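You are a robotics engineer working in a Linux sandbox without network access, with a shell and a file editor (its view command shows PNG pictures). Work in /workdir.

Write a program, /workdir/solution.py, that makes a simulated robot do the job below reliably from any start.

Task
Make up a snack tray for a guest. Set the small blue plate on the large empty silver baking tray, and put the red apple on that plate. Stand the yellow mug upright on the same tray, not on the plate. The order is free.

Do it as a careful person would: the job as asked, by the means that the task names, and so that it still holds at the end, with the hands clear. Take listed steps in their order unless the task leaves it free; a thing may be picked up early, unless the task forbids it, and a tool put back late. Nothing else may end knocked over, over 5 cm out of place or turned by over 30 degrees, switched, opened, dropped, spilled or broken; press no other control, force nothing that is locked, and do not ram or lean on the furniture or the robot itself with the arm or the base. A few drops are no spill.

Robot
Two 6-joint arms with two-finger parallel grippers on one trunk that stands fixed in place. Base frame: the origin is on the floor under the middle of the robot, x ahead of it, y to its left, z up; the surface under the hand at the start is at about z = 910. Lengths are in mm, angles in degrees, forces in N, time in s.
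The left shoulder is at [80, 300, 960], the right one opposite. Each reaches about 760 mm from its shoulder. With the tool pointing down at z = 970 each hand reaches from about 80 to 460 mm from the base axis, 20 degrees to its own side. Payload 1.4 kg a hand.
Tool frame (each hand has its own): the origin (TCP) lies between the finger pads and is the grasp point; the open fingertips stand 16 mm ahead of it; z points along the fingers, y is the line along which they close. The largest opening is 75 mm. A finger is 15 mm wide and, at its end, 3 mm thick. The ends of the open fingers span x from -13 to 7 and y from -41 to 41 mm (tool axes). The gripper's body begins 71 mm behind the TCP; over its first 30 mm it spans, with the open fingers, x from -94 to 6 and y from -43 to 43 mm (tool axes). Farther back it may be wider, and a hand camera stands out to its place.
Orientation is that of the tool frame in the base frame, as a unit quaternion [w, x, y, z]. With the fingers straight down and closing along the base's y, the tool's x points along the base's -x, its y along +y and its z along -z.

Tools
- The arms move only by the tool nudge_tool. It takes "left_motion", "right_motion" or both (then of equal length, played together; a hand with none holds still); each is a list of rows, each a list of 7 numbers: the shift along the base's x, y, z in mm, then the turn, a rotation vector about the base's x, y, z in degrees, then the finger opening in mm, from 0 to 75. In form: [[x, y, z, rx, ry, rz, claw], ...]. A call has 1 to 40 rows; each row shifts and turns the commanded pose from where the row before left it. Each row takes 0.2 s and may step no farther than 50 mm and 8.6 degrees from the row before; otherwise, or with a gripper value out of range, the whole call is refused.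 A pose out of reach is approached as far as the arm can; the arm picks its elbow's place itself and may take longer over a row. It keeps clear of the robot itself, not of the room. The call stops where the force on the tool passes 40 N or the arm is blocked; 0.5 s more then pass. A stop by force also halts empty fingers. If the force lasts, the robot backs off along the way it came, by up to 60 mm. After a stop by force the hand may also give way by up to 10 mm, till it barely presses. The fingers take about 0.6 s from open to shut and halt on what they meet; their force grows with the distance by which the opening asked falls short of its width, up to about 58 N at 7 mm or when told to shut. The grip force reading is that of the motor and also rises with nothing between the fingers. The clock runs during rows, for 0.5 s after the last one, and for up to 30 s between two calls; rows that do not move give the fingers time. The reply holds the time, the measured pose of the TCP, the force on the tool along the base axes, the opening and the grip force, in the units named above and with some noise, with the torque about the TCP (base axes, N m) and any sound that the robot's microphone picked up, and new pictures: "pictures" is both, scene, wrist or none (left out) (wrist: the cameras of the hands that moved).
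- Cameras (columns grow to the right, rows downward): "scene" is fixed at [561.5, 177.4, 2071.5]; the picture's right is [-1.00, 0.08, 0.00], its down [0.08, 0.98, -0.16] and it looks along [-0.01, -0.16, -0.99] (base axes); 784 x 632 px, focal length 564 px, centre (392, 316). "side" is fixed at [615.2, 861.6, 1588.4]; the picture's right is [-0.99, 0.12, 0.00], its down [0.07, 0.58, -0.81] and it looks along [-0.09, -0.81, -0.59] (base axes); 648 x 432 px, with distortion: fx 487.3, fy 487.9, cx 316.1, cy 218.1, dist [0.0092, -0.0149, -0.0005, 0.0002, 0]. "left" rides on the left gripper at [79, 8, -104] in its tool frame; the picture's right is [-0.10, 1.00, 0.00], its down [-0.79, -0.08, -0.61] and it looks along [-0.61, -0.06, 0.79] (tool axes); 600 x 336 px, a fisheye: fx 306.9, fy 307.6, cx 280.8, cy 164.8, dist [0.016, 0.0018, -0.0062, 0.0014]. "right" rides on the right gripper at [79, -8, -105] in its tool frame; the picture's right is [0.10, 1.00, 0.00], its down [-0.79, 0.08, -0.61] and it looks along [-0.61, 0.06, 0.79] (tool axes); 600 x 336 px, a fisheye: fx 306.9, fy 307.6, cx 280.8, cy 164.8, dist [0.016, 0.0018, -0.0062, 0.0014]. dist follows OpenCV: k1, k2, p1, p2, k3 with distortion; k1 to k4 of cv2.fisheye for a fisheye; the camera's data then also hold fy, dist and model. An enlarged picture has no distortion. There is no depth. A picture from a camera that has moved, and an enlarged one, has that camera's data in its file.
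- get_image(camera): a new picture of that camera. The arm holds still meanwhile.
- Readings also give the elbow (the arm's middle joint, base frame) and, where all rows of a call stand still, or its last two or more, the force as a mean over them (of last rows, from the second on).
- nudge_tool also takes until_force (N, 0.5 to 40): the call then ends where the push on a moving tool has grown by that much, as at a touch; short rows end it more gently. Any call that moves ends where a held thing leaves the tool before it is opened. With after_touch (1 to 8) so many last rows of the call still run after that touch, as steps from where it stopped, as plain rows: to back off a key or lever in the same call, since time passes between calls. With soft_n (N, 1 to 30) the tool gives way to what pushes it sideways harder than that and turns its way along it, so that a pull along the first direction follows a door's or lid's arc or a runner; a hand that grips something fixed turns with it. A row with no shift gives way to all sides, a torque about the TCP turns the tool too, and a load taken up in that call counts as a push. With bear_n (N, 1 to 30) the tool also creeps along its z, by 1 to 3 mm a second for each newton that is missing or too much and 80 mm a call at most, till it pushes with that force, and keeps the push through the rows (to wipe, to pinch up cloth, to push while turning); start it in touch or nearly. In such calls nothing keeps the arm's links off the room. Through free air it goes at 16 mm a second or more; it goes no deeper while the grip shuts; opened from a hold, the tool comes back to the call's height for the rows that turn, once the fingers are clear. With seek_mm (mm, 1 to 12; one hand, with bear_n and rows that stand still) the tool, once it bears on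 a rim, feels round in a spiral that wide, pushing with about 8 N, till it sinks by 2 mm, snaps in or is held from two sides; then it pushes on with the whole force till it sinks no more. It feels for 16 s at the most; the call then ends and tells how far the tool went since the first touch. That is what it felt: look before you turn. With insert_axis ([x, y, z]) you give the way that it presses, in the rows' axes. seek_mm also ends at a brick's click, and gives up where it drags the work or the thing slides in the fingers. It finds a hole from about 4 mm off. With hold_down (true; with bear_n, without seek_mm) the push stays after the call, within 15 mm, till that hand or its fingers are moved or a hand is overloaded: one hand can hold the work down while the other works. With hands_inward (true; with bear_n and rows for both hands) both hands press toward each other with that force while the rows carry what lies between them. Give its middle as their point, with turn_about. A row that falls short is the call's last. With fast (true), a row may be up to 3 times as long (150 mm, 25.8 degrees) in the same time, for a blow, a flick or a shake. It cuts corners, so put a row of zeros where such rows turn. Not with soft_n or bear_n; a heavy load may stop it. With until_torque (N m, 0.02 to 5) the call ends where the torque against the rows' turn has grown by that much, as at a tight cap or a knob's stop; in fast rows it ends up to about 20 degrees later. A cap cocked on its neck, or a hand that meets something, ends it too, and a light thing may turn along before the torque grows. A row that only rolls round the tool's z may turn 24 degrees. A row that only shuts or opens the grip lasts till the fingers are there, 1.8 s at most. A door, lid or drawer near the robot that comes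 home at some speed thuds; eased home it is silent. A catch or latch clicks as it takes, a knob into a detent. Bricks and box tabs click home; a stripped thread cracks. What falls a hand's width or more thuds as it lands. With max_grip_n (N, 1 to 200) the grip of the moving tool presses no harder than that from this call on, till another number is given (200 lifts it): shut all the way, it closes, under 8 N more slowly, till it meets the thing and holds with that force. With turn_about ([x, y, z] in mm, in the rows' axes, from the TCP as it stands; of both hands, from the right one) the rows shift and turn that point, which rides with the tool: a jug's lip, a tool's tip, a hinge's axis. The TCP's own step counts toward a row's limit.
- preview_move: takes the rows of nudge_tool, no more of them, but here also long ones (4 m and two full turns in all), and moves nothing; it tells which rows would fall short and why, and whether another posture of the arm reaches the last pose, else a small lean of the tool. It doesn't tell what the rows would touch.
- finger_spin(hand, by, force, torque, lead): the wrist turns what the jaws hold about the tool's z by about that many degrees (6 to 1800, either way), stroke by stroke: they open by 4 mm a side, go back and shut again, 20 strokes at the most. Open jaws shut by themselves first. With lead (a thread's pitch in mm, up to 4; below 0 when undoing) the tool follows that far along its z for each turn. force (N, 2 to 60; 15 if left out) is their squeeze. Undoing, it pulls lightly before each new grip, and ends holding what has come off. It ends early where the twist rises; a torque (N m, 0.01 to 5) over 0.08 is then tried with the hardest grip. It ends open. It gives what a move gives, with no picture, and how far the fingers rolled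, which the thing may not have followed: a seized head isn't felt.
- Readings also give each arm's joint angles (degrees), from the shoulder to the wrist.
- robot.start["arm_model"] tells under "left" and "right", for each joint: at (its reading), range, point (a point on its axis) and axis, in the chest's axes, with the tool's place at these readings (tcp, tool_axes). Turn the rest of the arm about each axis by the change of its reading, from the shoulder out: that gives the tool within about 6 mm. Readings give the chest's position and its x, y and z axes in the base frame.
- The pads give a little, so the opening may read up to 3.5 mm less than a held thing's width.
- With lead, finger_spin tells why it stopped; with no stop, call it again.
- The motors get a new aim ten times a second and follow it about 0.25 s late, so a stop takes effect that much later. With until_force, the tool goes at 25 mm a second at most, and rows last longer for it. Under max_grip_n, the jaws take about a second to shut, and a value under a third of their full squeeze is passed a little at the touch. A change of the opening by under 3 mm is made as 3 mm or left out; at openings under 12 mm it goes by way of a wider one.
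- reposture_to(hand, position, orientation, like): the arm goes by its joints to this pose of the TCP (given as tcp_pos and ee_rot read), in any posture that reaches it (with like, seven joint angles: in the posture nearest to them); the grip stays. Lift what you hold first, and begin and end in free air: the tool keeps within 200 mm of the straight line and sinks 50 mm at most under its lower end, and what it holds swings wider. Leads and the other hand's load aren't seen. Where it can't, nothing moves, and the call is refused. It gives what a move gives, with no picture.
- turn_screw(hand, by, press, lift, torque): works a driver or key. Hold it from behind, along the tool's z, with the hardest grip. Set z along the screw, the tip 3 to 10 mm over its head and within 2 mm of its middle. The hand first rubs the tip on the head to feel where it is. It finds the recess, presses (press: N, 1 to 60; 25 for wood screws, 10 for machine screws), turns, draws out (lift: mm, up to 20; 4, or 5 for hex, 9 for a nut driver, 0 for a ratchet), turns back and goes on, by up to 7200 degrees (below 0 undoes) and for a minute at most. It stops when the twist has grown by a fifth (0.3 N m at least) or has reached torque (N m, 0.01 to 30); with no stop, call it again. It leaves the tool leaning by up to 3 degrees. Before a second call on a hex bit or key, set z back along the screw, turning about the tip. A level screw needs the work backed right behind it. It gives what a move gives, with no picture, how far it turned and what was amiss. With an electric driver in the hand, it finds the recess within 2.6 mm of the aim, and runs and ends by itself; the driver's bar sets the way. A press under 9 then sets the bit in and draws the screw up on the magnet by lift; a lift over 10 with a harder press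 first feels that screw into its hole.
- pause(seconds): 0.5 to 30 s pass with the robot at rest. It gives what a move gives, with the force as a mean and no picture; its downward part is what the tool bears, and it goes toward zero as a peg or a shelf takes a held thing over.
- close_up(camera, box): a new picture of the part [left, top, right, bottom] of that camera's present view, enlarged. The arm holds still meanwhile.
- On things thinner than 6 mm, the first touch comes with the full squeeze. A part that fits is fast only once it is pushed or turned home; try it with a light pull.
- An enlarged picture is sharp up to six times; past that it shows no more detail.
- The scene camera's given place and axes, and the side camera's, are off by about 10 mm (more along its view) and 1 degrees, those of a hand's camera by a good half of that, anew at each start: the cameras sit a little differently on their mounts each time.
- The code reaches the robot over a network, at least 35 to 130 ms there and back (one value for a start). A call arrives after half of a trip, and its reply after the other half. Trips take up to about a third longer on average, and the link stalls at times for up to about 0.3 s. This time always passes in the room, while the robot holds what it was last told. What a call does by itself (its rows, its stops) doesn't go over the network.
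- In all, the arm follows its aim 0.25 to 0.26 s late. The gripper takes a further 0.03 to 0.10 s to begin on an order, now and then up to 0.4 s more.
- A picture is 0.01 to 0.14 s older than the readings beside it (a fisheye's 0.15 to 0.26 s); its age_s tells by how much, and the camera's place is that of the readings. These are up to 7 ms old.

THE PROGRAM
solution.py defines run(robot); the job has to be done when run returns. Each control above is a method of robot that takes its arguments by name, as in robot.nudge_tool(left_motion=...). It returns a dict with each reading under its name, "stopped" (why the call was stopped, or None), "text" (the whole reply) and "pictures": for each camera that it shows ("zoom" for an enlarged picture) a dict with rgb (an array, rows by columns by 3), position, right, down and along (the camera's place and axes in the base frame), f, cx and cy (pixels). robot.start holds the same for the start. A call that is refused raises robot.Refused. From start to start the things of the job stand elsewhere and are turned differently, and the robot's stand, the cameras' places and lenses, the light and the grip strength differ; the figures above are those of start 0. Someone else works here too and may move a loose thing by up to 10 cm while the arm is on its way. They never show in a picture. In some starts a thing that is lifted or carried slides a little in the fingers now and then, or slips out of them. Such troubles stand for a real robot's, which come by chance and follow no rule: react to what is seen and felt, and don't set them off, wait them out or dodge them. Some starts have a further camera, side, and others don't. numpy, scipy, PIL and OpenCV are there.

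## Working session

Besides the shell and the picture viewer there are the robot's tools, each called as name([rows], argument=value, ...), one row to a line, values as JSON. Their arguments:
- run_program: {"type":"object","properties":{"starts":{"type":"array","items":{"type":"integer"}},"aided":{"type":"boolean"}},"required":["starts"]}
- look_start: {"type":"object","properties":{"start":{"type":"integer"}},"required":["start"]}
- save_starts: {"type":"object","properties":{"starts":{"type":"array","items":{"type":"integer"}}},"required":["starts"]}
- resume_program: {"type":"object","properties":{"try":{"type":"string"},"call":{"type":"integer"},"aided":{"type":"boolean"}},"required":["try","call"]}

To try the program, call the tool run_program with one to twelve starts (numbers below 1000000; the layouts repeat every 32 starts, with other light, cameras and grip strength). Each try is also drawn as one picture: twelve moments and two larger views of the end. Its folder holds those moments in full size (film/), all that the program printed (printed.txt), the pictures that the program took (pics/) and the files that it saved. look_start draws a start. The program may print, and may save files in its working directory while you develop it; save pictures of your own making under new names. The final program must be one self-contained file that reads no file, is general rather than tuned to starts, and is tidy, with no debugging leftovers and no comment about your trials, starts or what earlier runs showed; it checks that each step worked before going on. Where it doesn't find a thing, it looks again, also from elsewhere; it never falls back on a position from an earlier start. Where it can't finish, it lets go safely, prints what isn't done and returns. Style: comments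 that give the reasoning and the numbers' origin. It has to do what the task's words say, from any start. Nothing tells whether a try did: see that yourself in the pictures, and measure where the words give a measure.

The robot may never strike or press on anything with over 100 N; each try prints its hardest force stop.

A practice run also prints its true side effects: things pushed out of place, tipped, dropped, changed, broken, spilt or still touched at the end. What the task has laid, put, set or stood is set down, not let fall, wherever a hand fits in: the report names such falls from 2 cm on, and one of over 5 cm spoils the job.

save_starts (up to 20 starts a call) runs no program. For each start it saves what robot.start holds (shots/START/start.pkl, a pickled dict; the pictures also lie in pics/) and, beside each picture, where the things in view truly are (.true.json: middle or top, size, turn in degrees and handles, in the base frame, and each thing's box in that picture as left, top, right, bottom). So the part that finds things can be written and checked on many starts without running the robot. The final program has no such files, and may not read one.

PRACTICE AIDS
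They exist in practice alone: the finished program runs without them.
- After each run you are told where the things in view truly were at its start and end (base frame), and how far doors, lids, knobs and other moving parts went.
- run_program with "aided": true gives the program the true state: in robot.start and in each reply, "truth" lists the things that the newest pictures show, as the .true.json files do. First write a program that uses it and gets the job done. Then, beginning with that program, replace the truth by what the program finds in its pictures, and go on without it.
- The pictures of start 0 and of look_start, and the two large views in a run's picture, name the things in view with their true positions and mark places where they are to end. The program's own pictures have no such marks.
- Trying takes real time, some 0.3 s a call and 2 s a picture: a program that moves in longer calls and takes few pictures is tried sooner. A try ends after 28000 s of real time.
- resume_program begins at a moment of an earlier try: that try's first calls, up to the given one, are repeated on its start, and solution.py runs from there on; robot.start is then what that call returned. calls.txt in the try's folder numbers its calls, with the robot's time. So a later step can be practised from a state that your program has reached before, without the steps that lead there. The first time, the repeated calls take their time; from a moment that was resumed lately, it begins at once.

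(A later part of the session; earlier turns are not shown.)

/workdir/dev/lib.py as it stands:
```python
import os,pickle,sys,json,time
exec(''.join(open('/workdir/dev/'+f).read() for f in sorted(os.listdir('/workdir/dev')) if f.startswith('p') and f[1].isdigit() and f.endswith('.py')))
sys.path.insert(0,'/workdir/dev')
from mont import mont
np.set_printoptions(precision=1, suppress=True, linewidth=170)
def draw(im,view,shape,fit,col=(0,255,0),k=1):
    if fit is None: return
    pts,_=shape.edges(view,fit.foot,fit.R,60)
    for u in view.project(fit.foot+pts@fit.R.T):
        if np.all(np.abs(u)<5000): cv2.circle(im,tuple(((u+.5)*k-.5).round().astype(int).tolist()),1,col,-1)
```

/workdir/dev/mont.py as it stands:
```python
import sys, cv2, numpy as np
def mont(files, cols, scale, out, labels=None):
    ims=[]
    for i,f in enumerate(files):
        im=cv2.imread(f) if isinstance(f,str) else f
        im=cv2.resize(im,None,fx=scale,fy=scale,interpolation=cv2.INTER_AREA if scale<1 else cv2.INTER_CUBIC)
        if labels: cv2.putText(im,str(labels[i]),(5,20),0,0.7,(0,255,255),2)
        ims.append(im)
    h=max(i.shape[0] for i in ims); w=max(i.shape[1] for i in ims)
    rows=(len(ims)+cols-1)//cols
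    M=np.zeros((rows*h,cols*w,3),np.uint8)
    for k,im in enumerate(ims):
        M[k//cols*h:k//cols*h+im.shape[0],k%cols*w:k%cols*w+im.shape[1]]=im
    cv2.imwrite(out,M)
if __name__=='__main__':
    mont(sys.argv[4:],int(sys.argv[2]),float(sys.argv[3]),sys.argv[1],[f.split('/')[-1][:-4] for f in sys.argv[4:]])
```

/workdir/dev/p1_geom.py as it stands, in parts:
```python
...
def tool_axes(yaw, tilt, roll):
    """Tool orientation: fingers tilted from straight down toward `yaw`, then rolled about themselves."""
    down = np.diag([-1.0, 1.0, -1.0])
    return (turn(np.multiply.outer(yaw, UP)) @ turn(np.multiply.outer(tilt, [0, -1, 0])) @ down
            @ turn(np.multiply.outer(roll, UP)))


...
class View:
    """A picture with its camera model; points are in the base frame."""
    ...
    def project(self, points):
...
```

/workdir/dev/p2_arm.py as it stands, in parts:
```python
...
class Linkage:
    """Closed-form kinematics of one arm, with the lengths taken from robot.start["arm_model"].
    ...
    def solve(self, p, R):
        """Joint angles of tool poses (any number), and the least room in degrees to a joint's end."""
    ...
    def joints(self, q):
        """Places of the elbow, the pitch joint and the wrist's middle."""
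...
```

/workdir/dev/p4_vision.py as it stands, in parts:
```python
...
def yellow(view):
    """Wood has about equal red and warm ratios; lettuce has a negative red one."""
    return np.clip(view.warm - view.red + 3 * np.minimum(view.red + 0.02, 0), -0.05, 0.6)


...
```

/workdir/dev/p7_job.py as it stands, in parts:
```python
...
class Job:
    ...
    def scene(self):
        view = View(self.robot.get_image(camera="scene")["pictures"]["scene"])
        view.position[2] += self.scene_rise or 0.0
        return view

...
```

View /workdir/view/a.png

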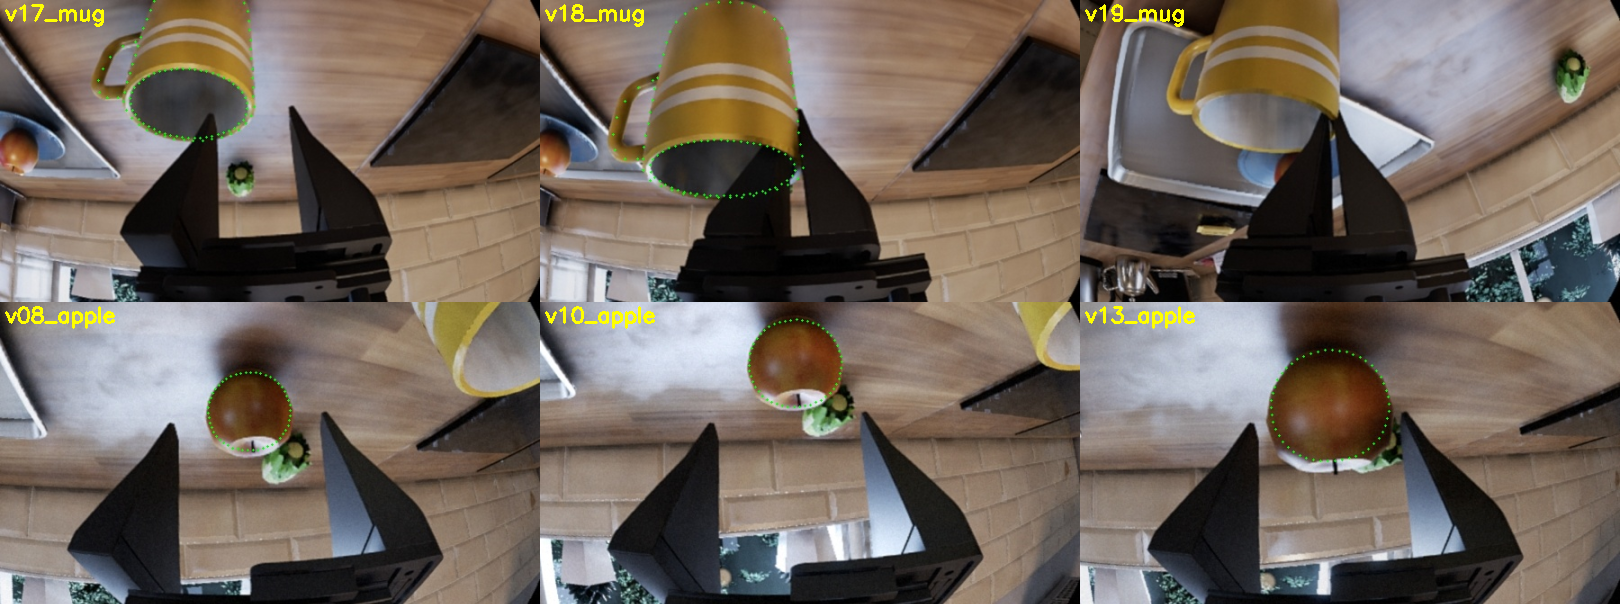

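View /workdir/runs/007_start6/film.png

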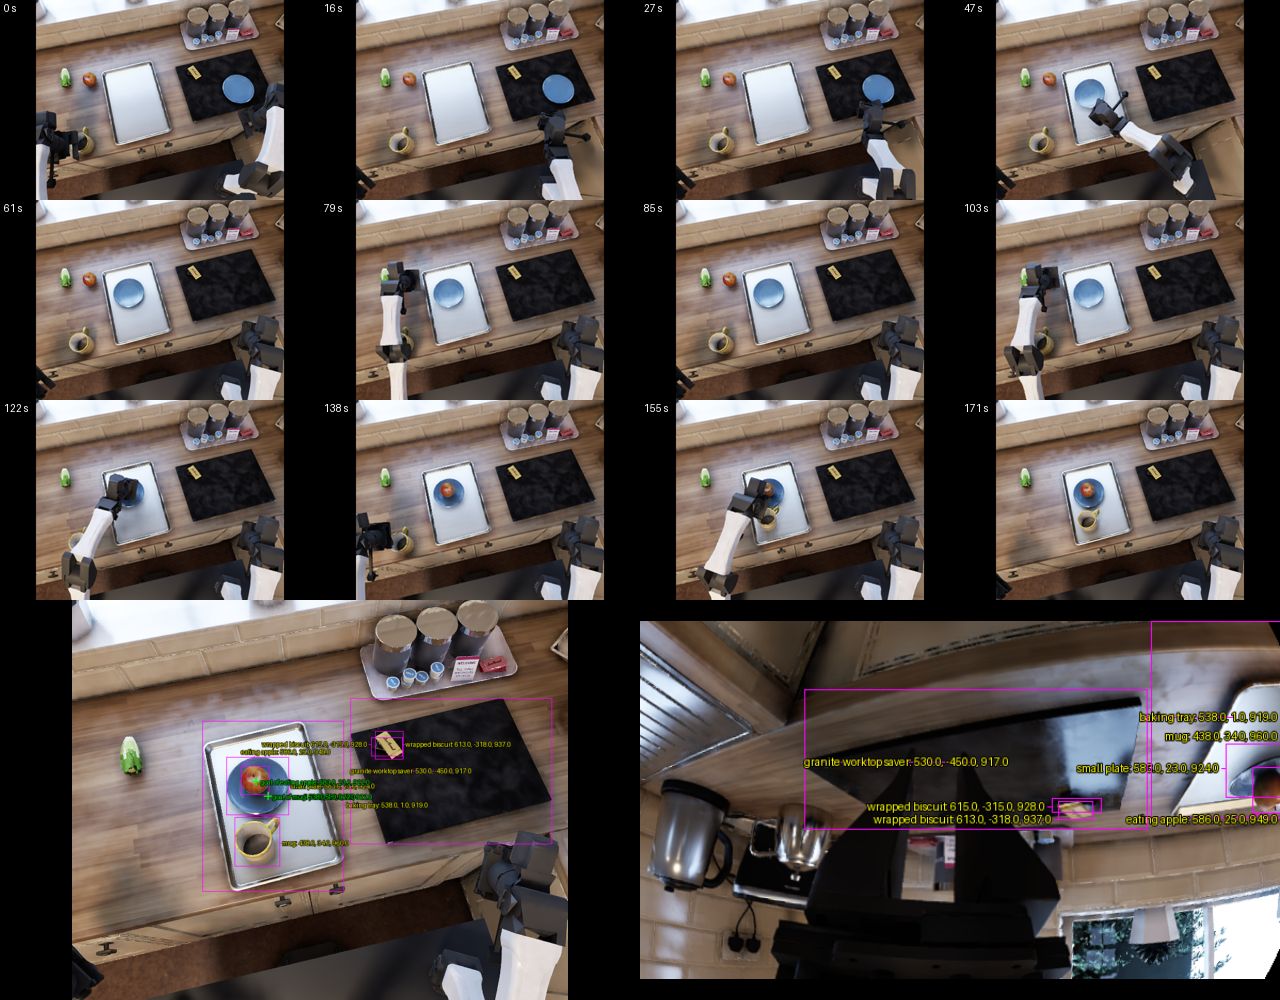

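```bash
cd /workdir; grep -h -E "locate (plate|apple)|grip|move" runs/007_start2/log.txt | cut -c1-200 | head -30; echo ==7; grep -B12 -A3 TROUBLE runs/007_start7/log.txt | cut -c1-220; cat > /tmp/a.py <<'E'
exec(open('dev/lib.py').read())
st=pickle.load(open('shots/6/start.pkl','rb'))
L=Linkage(st['arm_model']['left'],np.array(st['chest position']))
print(L.foot,L.shoulder_out,L.upper,L.fore,L.drop,L.tcp_from_wrist,L.straight,L.low,L.high)
for p,yaw,t in (((657.3,200.8,936.4),-10,43),((684,199,959),-10,43),((596.2,374.6,948.9),18,37),((618,381,1029),18,37)):
    q,room=L.solve(np.array(p),tool_axes(yaw,t,0)); print(q,room,*L.joints(q))
E
python3 /tmp/a.py; R=runs/007_start4; python3 dev/mont.py view/a.png 2 1 $R/v20* runs/007_start7/v0[1-3]*
```

```text
21    move 18 to [ 416.7 -399.4 1001.3] tilt 59.0 err [-0.2 -1.6 -3.2] zmax 1065.0
22  v1 locate plate [ 579.3 -420.7  918.8] d [22.6 10.4 -5.2] up [-1.3  1.1] m0.91 v0.82 tool [-23.6 -30.  170.6] T[ 571. -424.  934.] tilt0 yaw-117
24  v2 locate plate [ 575.8 -421.3  920.9] d [-3.5 -0.6  2. ] up [-0.7  1.4] m0.94 v0.71 tool [ -2.1 -32.6 142.8] T[ 571. -424.  934.] tilt0 yaw-117
27  v3 locate plate [ 576.  -424.3  920.7] d [ 0.2 -3.  -0.2] up [-0.8  1.1] m0.95 v0.73 tool [ -1.8 -31.2 103.1] T[ 571. -424.  934.] tilt0 yaw-117
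28  v4 locate plate [ 573.7 -424.4  921.7] d [-2.3 -0.1  1. ] up [-0.5  0.8] m0.90 v0.76 tool [ -5.3 -32.8  81.4] T[ 571. -424.  934.] tilt0 yaw-117
34    grip 0.0 3.6 57.8 [ 506.3 -411.1  942.2]
38  v5 locate plate [ 575.7 -425.5  953.8] d [ 2.  -1.2  1.6] up [-2.7 -3. ] m1.00 v0.58 tool [ -1.5 -34.3  62.4] T[ 571. -426.  966.] tilt4 yaw-119
44    move 25 to [550.9  -3.8 965.2] tilt 58.0 err [0.7 0.4 2.8] zmax 995.0
44  v6 locate plate [610.1  38.  946.1] d [ 0.7 -0.1 -0.5] up [ 0.4 -0.2] m1.00 v0.58 tool [ -1.3 -34.1  63.3] T[607.  35. 957.] tilt1 yaw-71
52    grip 20.0 19.7 0.1 [554.9  -1.2 934.1]
61    move 25 to [ 222.6 -393.9 1064.4] tilt 34.0 err [ 1.1 -0.6 -1.2] zmax 1064.0
70    move 15 to [ 639.5  253.5 1008.6] tilt 52.0 err [-1.2  1.4 -1.7] zmax 1090.0
71  v8 locate apple [731.7 285.7 909.6] d [25.2 10.3 -0.4] up [ 0. -0.] m0.79 v1.00 tool [ -8.5   0.1 118.9] T[713. 282. 940.] tilt0 yaw2
73  v9 locate apple [726.6 287.6 910.7] d [-5.1  1.9  1.2] up [ 0. -0.] m0.77 v1.00 tool [ 0.8  5.  85.2] T[713. 282. 940.] tilt0 yaw2
76  v10 locate apple [718.7 285.7 914. ] d [-7.9 -1.9  3.3] up [ 0. -0.] m0.74 v1.00 tool [ 0.9  1.1 43.6] T[713. 282. 940.] tilt0 yaw2
78  v11 locate apple [714.9 283.5 915.4] d [-3.9 -2.2  1.4] up [ 0. -0.] m0.84 v1.00 tool [ 1.8 -0.2 21.2] T[713. 282. 940.] tilt0 yaw2
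84    grip 0.0 65.3 28.4 [712.5 282.4 948.7]
88  v12 locate apple [720.3 281.1 947.5] d [ 3.   0.9 -0.6] up [-1.9  0.2] m0.89 v0.71 tool [-0.2 -0.9  7. ] T[712. 281. 972.] tilt2 yaw-1
91    move 13 to [603.7  41.6 990.4] tilt 51.0 err [  0.5   0.8 -10.2] zmax 990.0
93  v13 locate apple [613.9  35.1 958.1] d [ 5.5 -4.   1.6] up [0.3 0.2] m0.78 v0.74 tool [-5.7 -2.6 11.1] T[604.  46. 979.] tilt1 yaw-44
102    grip 75.0 74.9 0.2 [604.6  42.4 959.5]
108    move 16 to [ 222.6  393.9 1064.3] tilt 34.0 err [-2.3 -0.2  1.8] zmax 1072.0
121    grip 0.0 6.0 58.4 [455.4 375.9 989.4]
129    move 14 to [ 493.9  101.2 1023.8] tilt 24.0 err [-2.6 29.9  3.4] zmax 1024.0
146    grip 40.0 40.1 0.0 [496.5  38.9 938.2]
153    move 17 to [ 222.6  393.9 1064.3] tilt 33.0 err [2.4 1.2 2.4] zmax 1076.0
155    grip 40.0 40.1 0.1 [ 224.9  395.1 1066.6]
160    grip 40.0 40.1 0.1 [ 223.1  391.8 1068. ]
165    grip 40.0 40.1 0.0 [ 221.8  393.5 1068.9]
171    grip 40.0 40.1 0.1 [ 221.2  393.  1067.9]
==7
5 cal left 0.86 [  75.4   -2.5 -100.7]
11 cal right 0.76 [  86.4   -9.7 -110.3]
11 v0 SURVEY tray [526.7  47.3 910. ] 11 m0.96 | plate [ 511.  -366.6  924. ] m0.89 | mug [535.4 408.1 910. ] m0.93 h145 | apple [651. 387. 910.] m0.93 clutter 138
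11 PLAN plate mug_first True cost 0.0 tilt 60.0 yaw -8 y [-0.5  0.1 -0.9]
21    move 19 to [ 368.3 -350.5 1001.3] tilt 60.0 err [-0.7 -2.2  1. ] zmax 1065.0
21  v1 locate plate [ 506.5 -354.1  933.7] d [-4.5 12.5  9.7] up [-2.5 -0.7] m0.94 v0.86 tool [-20.  -23.8 143.9] T[ 509. -349.  934.] tilt0 yaw-64
22    settle [ 361.2 -338.8  989.9] err [-0.4  1.2 -0.5] [-0.2  0.2  0.3] sag [-0.1  0.7  0.2 -0.8 -0.   0.3]
23  v2 locate plate [ 526.1 -395.2  933.8] d [ 19.6 -41.1   0.1] up [-1.9 -1.8] m0.82 v0.57 tool [ 35.  -47.3 168.9] T[ 533. -394.  934.] tilt0 yaw-63
23 TROUBLE the plate has moved
24    grip 20.0 19.6 0.0 [ 360.8 -337.5  989.3]
32    move 19 to [ 222.7 -393.8 1064.1] tilt 32.0 err [ 2.  -0.5 -2.1] zmax 1064.0
32 v3 SURVEY tray [526.6  47.3 910. ] 11 m0.98 | plate [ 534.6 -411.9  924. ] m0.88 | mug [535.5 408.1 910. ] m0.94 h145 | apple [651. 387. 910.] m0.93 clutter 138
[ 60.  299.9 960.1] 20.000249998437518 264.05185096870656 252.2092980046533 73.99506750033429 [ 44.   -0.  166.3] 13.760929254951023 [-140.   -88.    25.8  -88.   -88.  -118. ] [140. 118. 175.  88.  88. 118.]
[-9.3 49.8 51.2 35.9 -0.5  0.5] 25.486548671067403 [ 278.9  263.9 1130.4] [ 527.5  223.1 1142.1] [ 577.3  214.9 1088. ]
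[-9.1 66.9 13.8 56.3 -0.6  0.7] -17.899233344330753 [ 319.6  258.5 1063.6] [ 548.8  221.9 1162.4] [ 598.6  214.  1108.3]
[ 6.6 37.7 66.4 39.5  6.9 -9.2] 40.64415430722498 [ 240.2  320.6 1169.1] [ 490.7  349.5 1167.7] [ 534.4  354.5 1108.2]
[ 7.  56.6 13.8 73.2  6.6 -8.8] -18.041973919630948 [ 298.6  329.2 1105.5] [ 507.5  354.9 1244.4] [ 551.2  360.3 1185. ]
```

View /workdir/view/a.png

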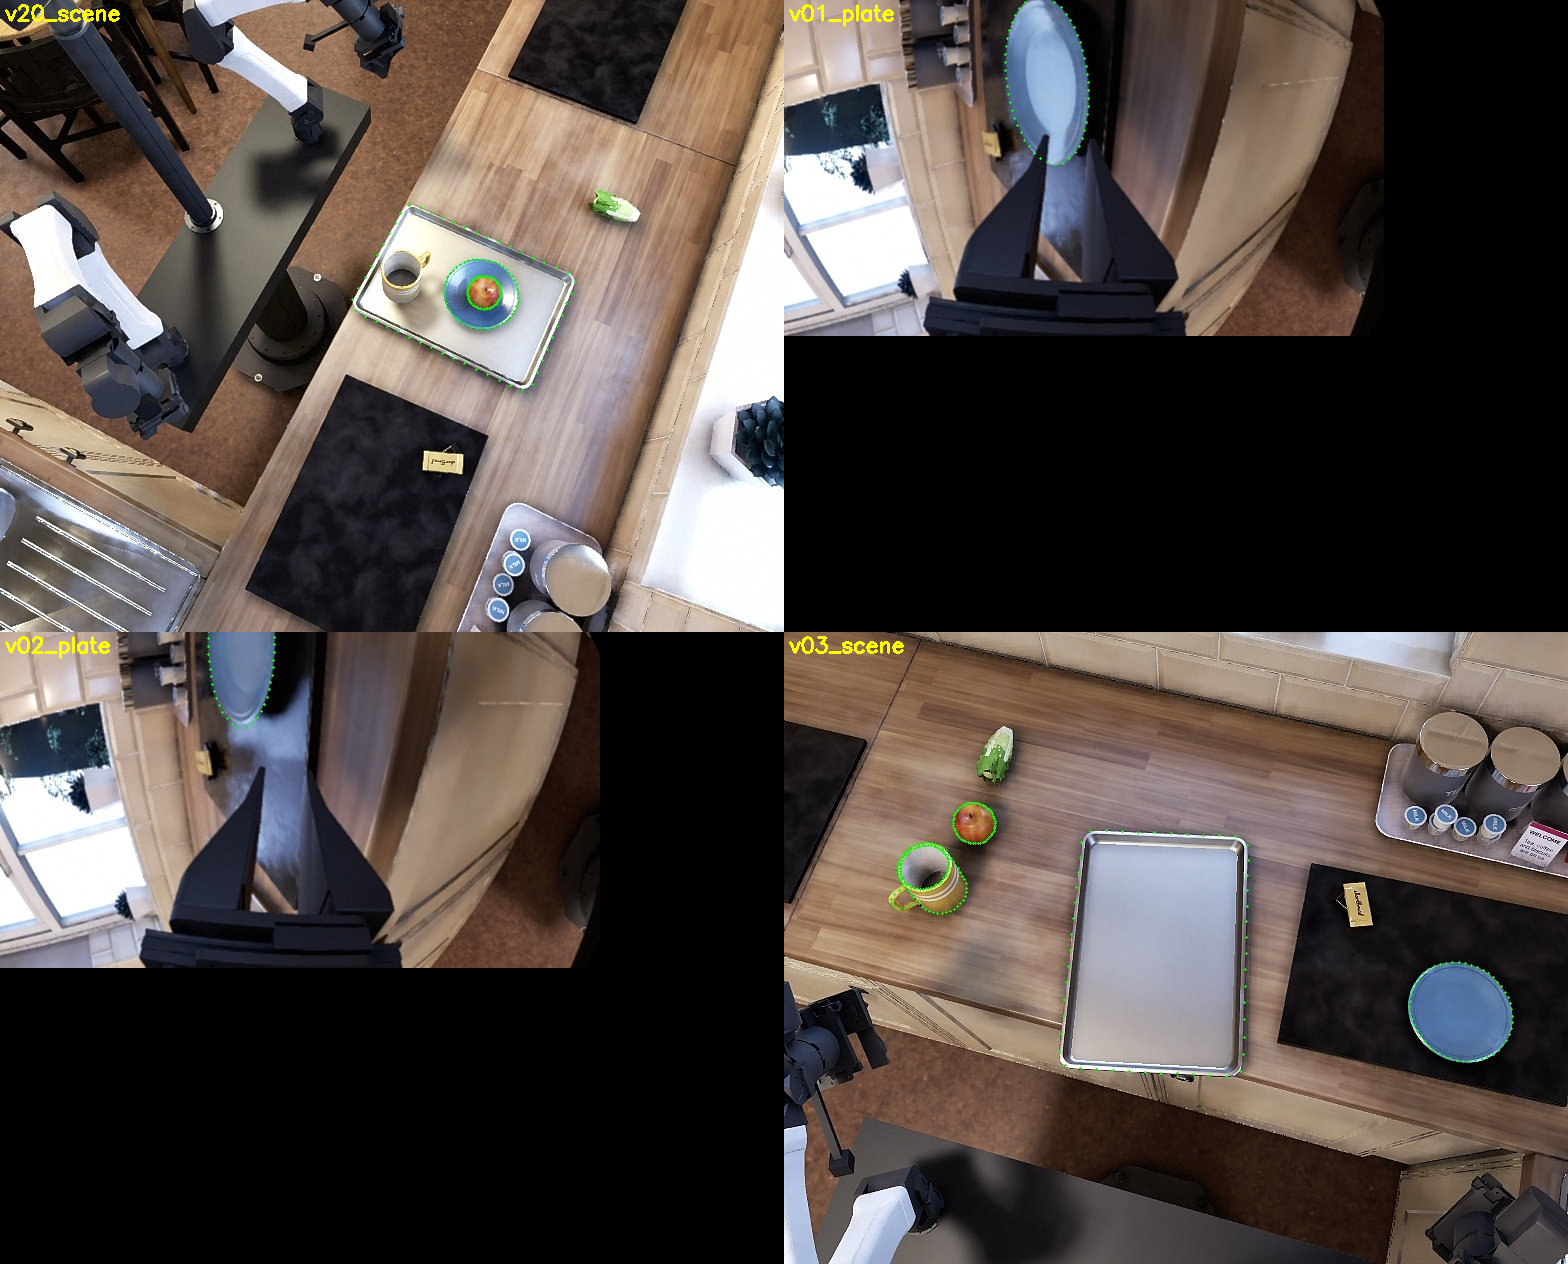

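```bash
cd /workdir; grep -n -E " 7[3-9]\.[0-9] s" runs/007_start6/calls.txt; cat > solution.py <<'E'
def run(robot):
    s=robot.start
    for k in ('left_tcp_pos','left_ee_rot','left_joint angles','left_elbow','left_contact_force','stopped'): print(k,s.get(k))
    print(s['arm_model']['left']['range'] if 'arm_model' in s else '')
    robot.get_image(camera='side')
E
```

```text
51:51 73.5 s nudge_tool
52:52 74.3 s nudge_tool
53:53 75.8 s nudge_tool
54:54 77.4 s nudge_tool
55:55 78.9 s nudge_tool
```

resume_program(try="007_start6", call=54)

```text
start 6: the program ran to its end; ended at 78 s after 1 calls; force stops 0; side effects: none; picture: runs/008_start6/film.png
truly, at the start (base frame, mm): small plate middle [479.0, -501.0, 934.0], turned 8.0 degrees; baking tray middle [538.0, 1.0, 919.0], turned 2.0 degrees; eating apple middle [688.0, 198.0, 940.0], turned -167.0 degrees; mug middle [392.0, 253.0, 956.0], turned -22.0 degrees; granite worktop saver middle [530.0, -450.0, 917.0], turned -178.0 degrees; wrapped biscuit middle [613.0, -318.0, 937.0], turned -160.0 degrees; wrapped biscuit middle [615.0, -315.0, 928.0], turned -120.0 degrees; lettuce heart middle [728.0, 320.0, 933.0], turned -180.0 degrees
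truly, at the end (base frame, mm): small plate middle [583.0, 23.0, 924.0], turned 68.0 degrees; baking tray middle [538.0, 1.0, 919.0], turned 2.0 degrees; eating apple middle [688.0, 198.0, 940.0], turned -167.0 degrees; mug middle [393.0, 255.0, 956.0], turned -24.0 degrees; lettuce heart middle [728.0, 320.0, 933.0], turned -180.0 degrees; granite worktop saver middle [530.0, -450.0, 917.0], turned -178.0 degrees; wrapped biscuit middle [613.0, -318.0, 937.0], turned -160.0 degrees; wrapped biscuit middle [615.0, -315.0, 928.0], turned -120.0 degrees
left_tcp_pos [657.9, 202.9, 934.6]
left_ee_rot [0.312, 0.076, 0.947, -0.027]
left_joint angles [9.2, 66.0, 0.0, 17.6, 59.8, 89.8, 0.0]
left_elbow [318.0, 257.9, 1067.0]
left_contact_force [-6.6, 0.4, -0.3]
stopped stopped in row 3 (left hand): the arm was blocked (upper arm on something outside); the commanded pose is now the measured one
[[-148.0, 173.0], [-88.0, 118.0], [0.0, 0.0], [2.0, 175.0], [-88.0, 88.0], [2.0, 178.0], [-118.0, 118.0]]
```

```bash
cd /workdir; ls runs/008_start6/pics; python3 - <<'E'
import cv2,glob
f=sorted(glob.glob('runs/008_start6/pics/*side.png'))[-1]
im=cv2.imread(f); cv2.imwrite('view/a.png',cv2.resize(im,None,fx=2,fy=2,interpolation=cv2.INTER_CUBIC))
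E
```

```text
067_side.json
067_side.png
```

View /workdir/view/a.png

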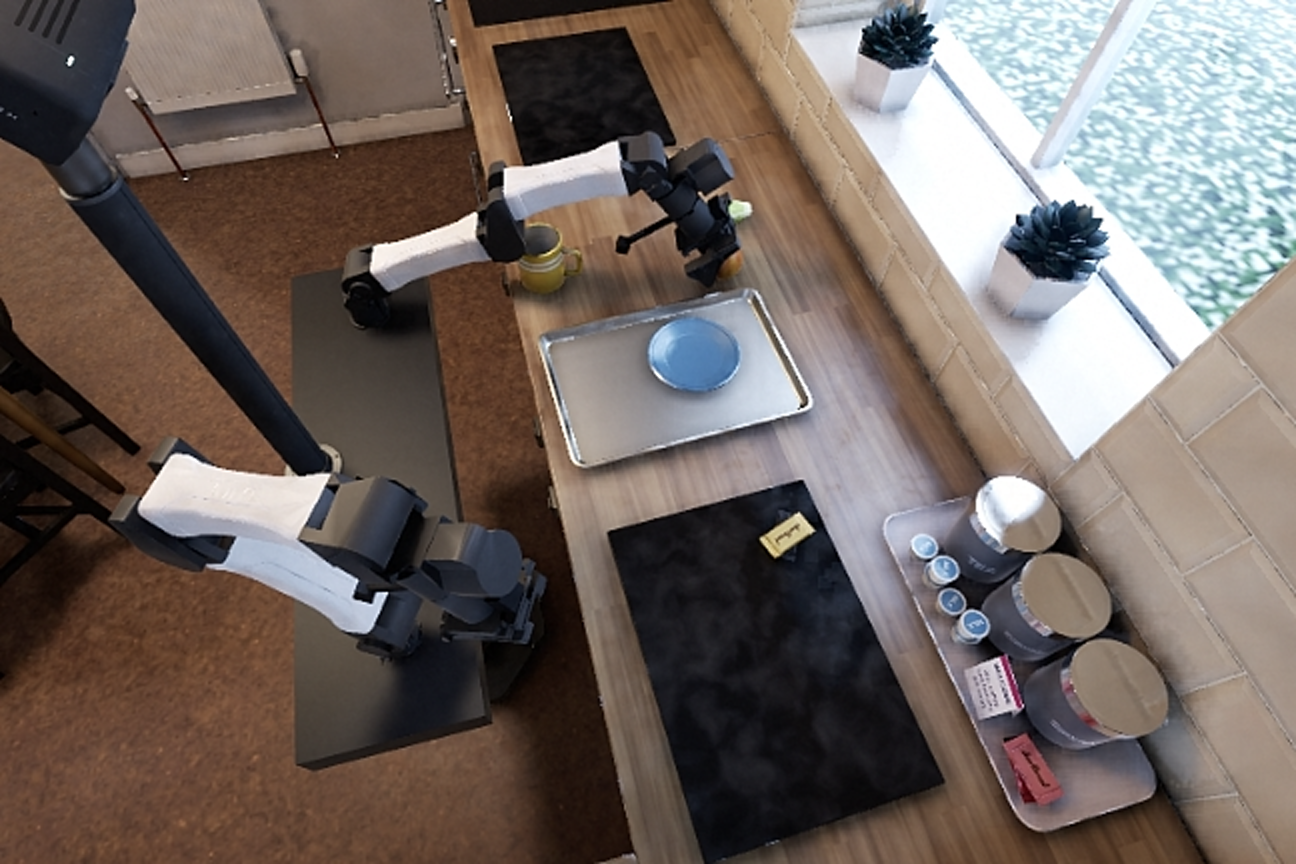

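```bash
cd /workdir
ls runs/007_start4/pics | tail -4; cat runs/007_start4/pics/$(ls runs/007_start4/pics | grep scene.json | tail -1) | head -c 600; cat > /tmp/a.py <<'E'
exec(open('dev/lib.py').read())
import glob
def loadpic(f):
    d=json.load(open(f[:-4]+'.json')); d['rgb']=cv2.imread(f)[...,::-1]; return d
ends={0:(513,185,126),1:(414,64,-161),3:(424,59,169),4:(450,37,65),5:(515,164,141),6:(438,34,-54),7:(433,46,96),8:(447,55,-138)}
tiles=[]
for s,(x,y,h) in ends.items():
    f=sorted(glob.glob(f'runs/00[67]_start{s}/pics/*scene.png'))[-1]; v=View(loadpic(f))
    u=v.project(np.array([x,y,960])).round().astype(int); sl=(slice(max(u[1]-50,0),max(u[1]-50,0)+100),slice(max(u[0]-50,0),max(u[0]-50,0)+100))
    a=v.rgb[sl][...,::-1]; b=cv2.cvtColor((np.clip((yellow(v)[sl]+.05)/.65,0,1)*255).astype(np.uint8),cv2.COLOR_GRAY2BGR)
    c=cv2.cvtColor((np.clip((v.warm[sl]+.1)/.9,0,1)*255).astype(np.uint8),cv2.COLOR_GRAY2BGR)
    tiles.append(cv2.resize(np.vstack([a,b,c]),None,fx=2,fy=2,interpolation=cv2.INTER_CUBIC))
cv2.imwrite('view/a.png',np.hstack(tiles))
E
python3 /tmp/a.py
```

```text
147_scene.json
147_scene.png
151_scene.json
151_scene.png
{"position": [614.7, -344.9, 1966.5], "right": [0.9064, 0.4224, 0.0], "down": [0.4006, -0.8597, -0.3169], "along": [-0.1338, 0.2872, -0.9485], "f": 554.2, "cx": 392.0, "cy": 316.0, "age_s": 0.115}
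```

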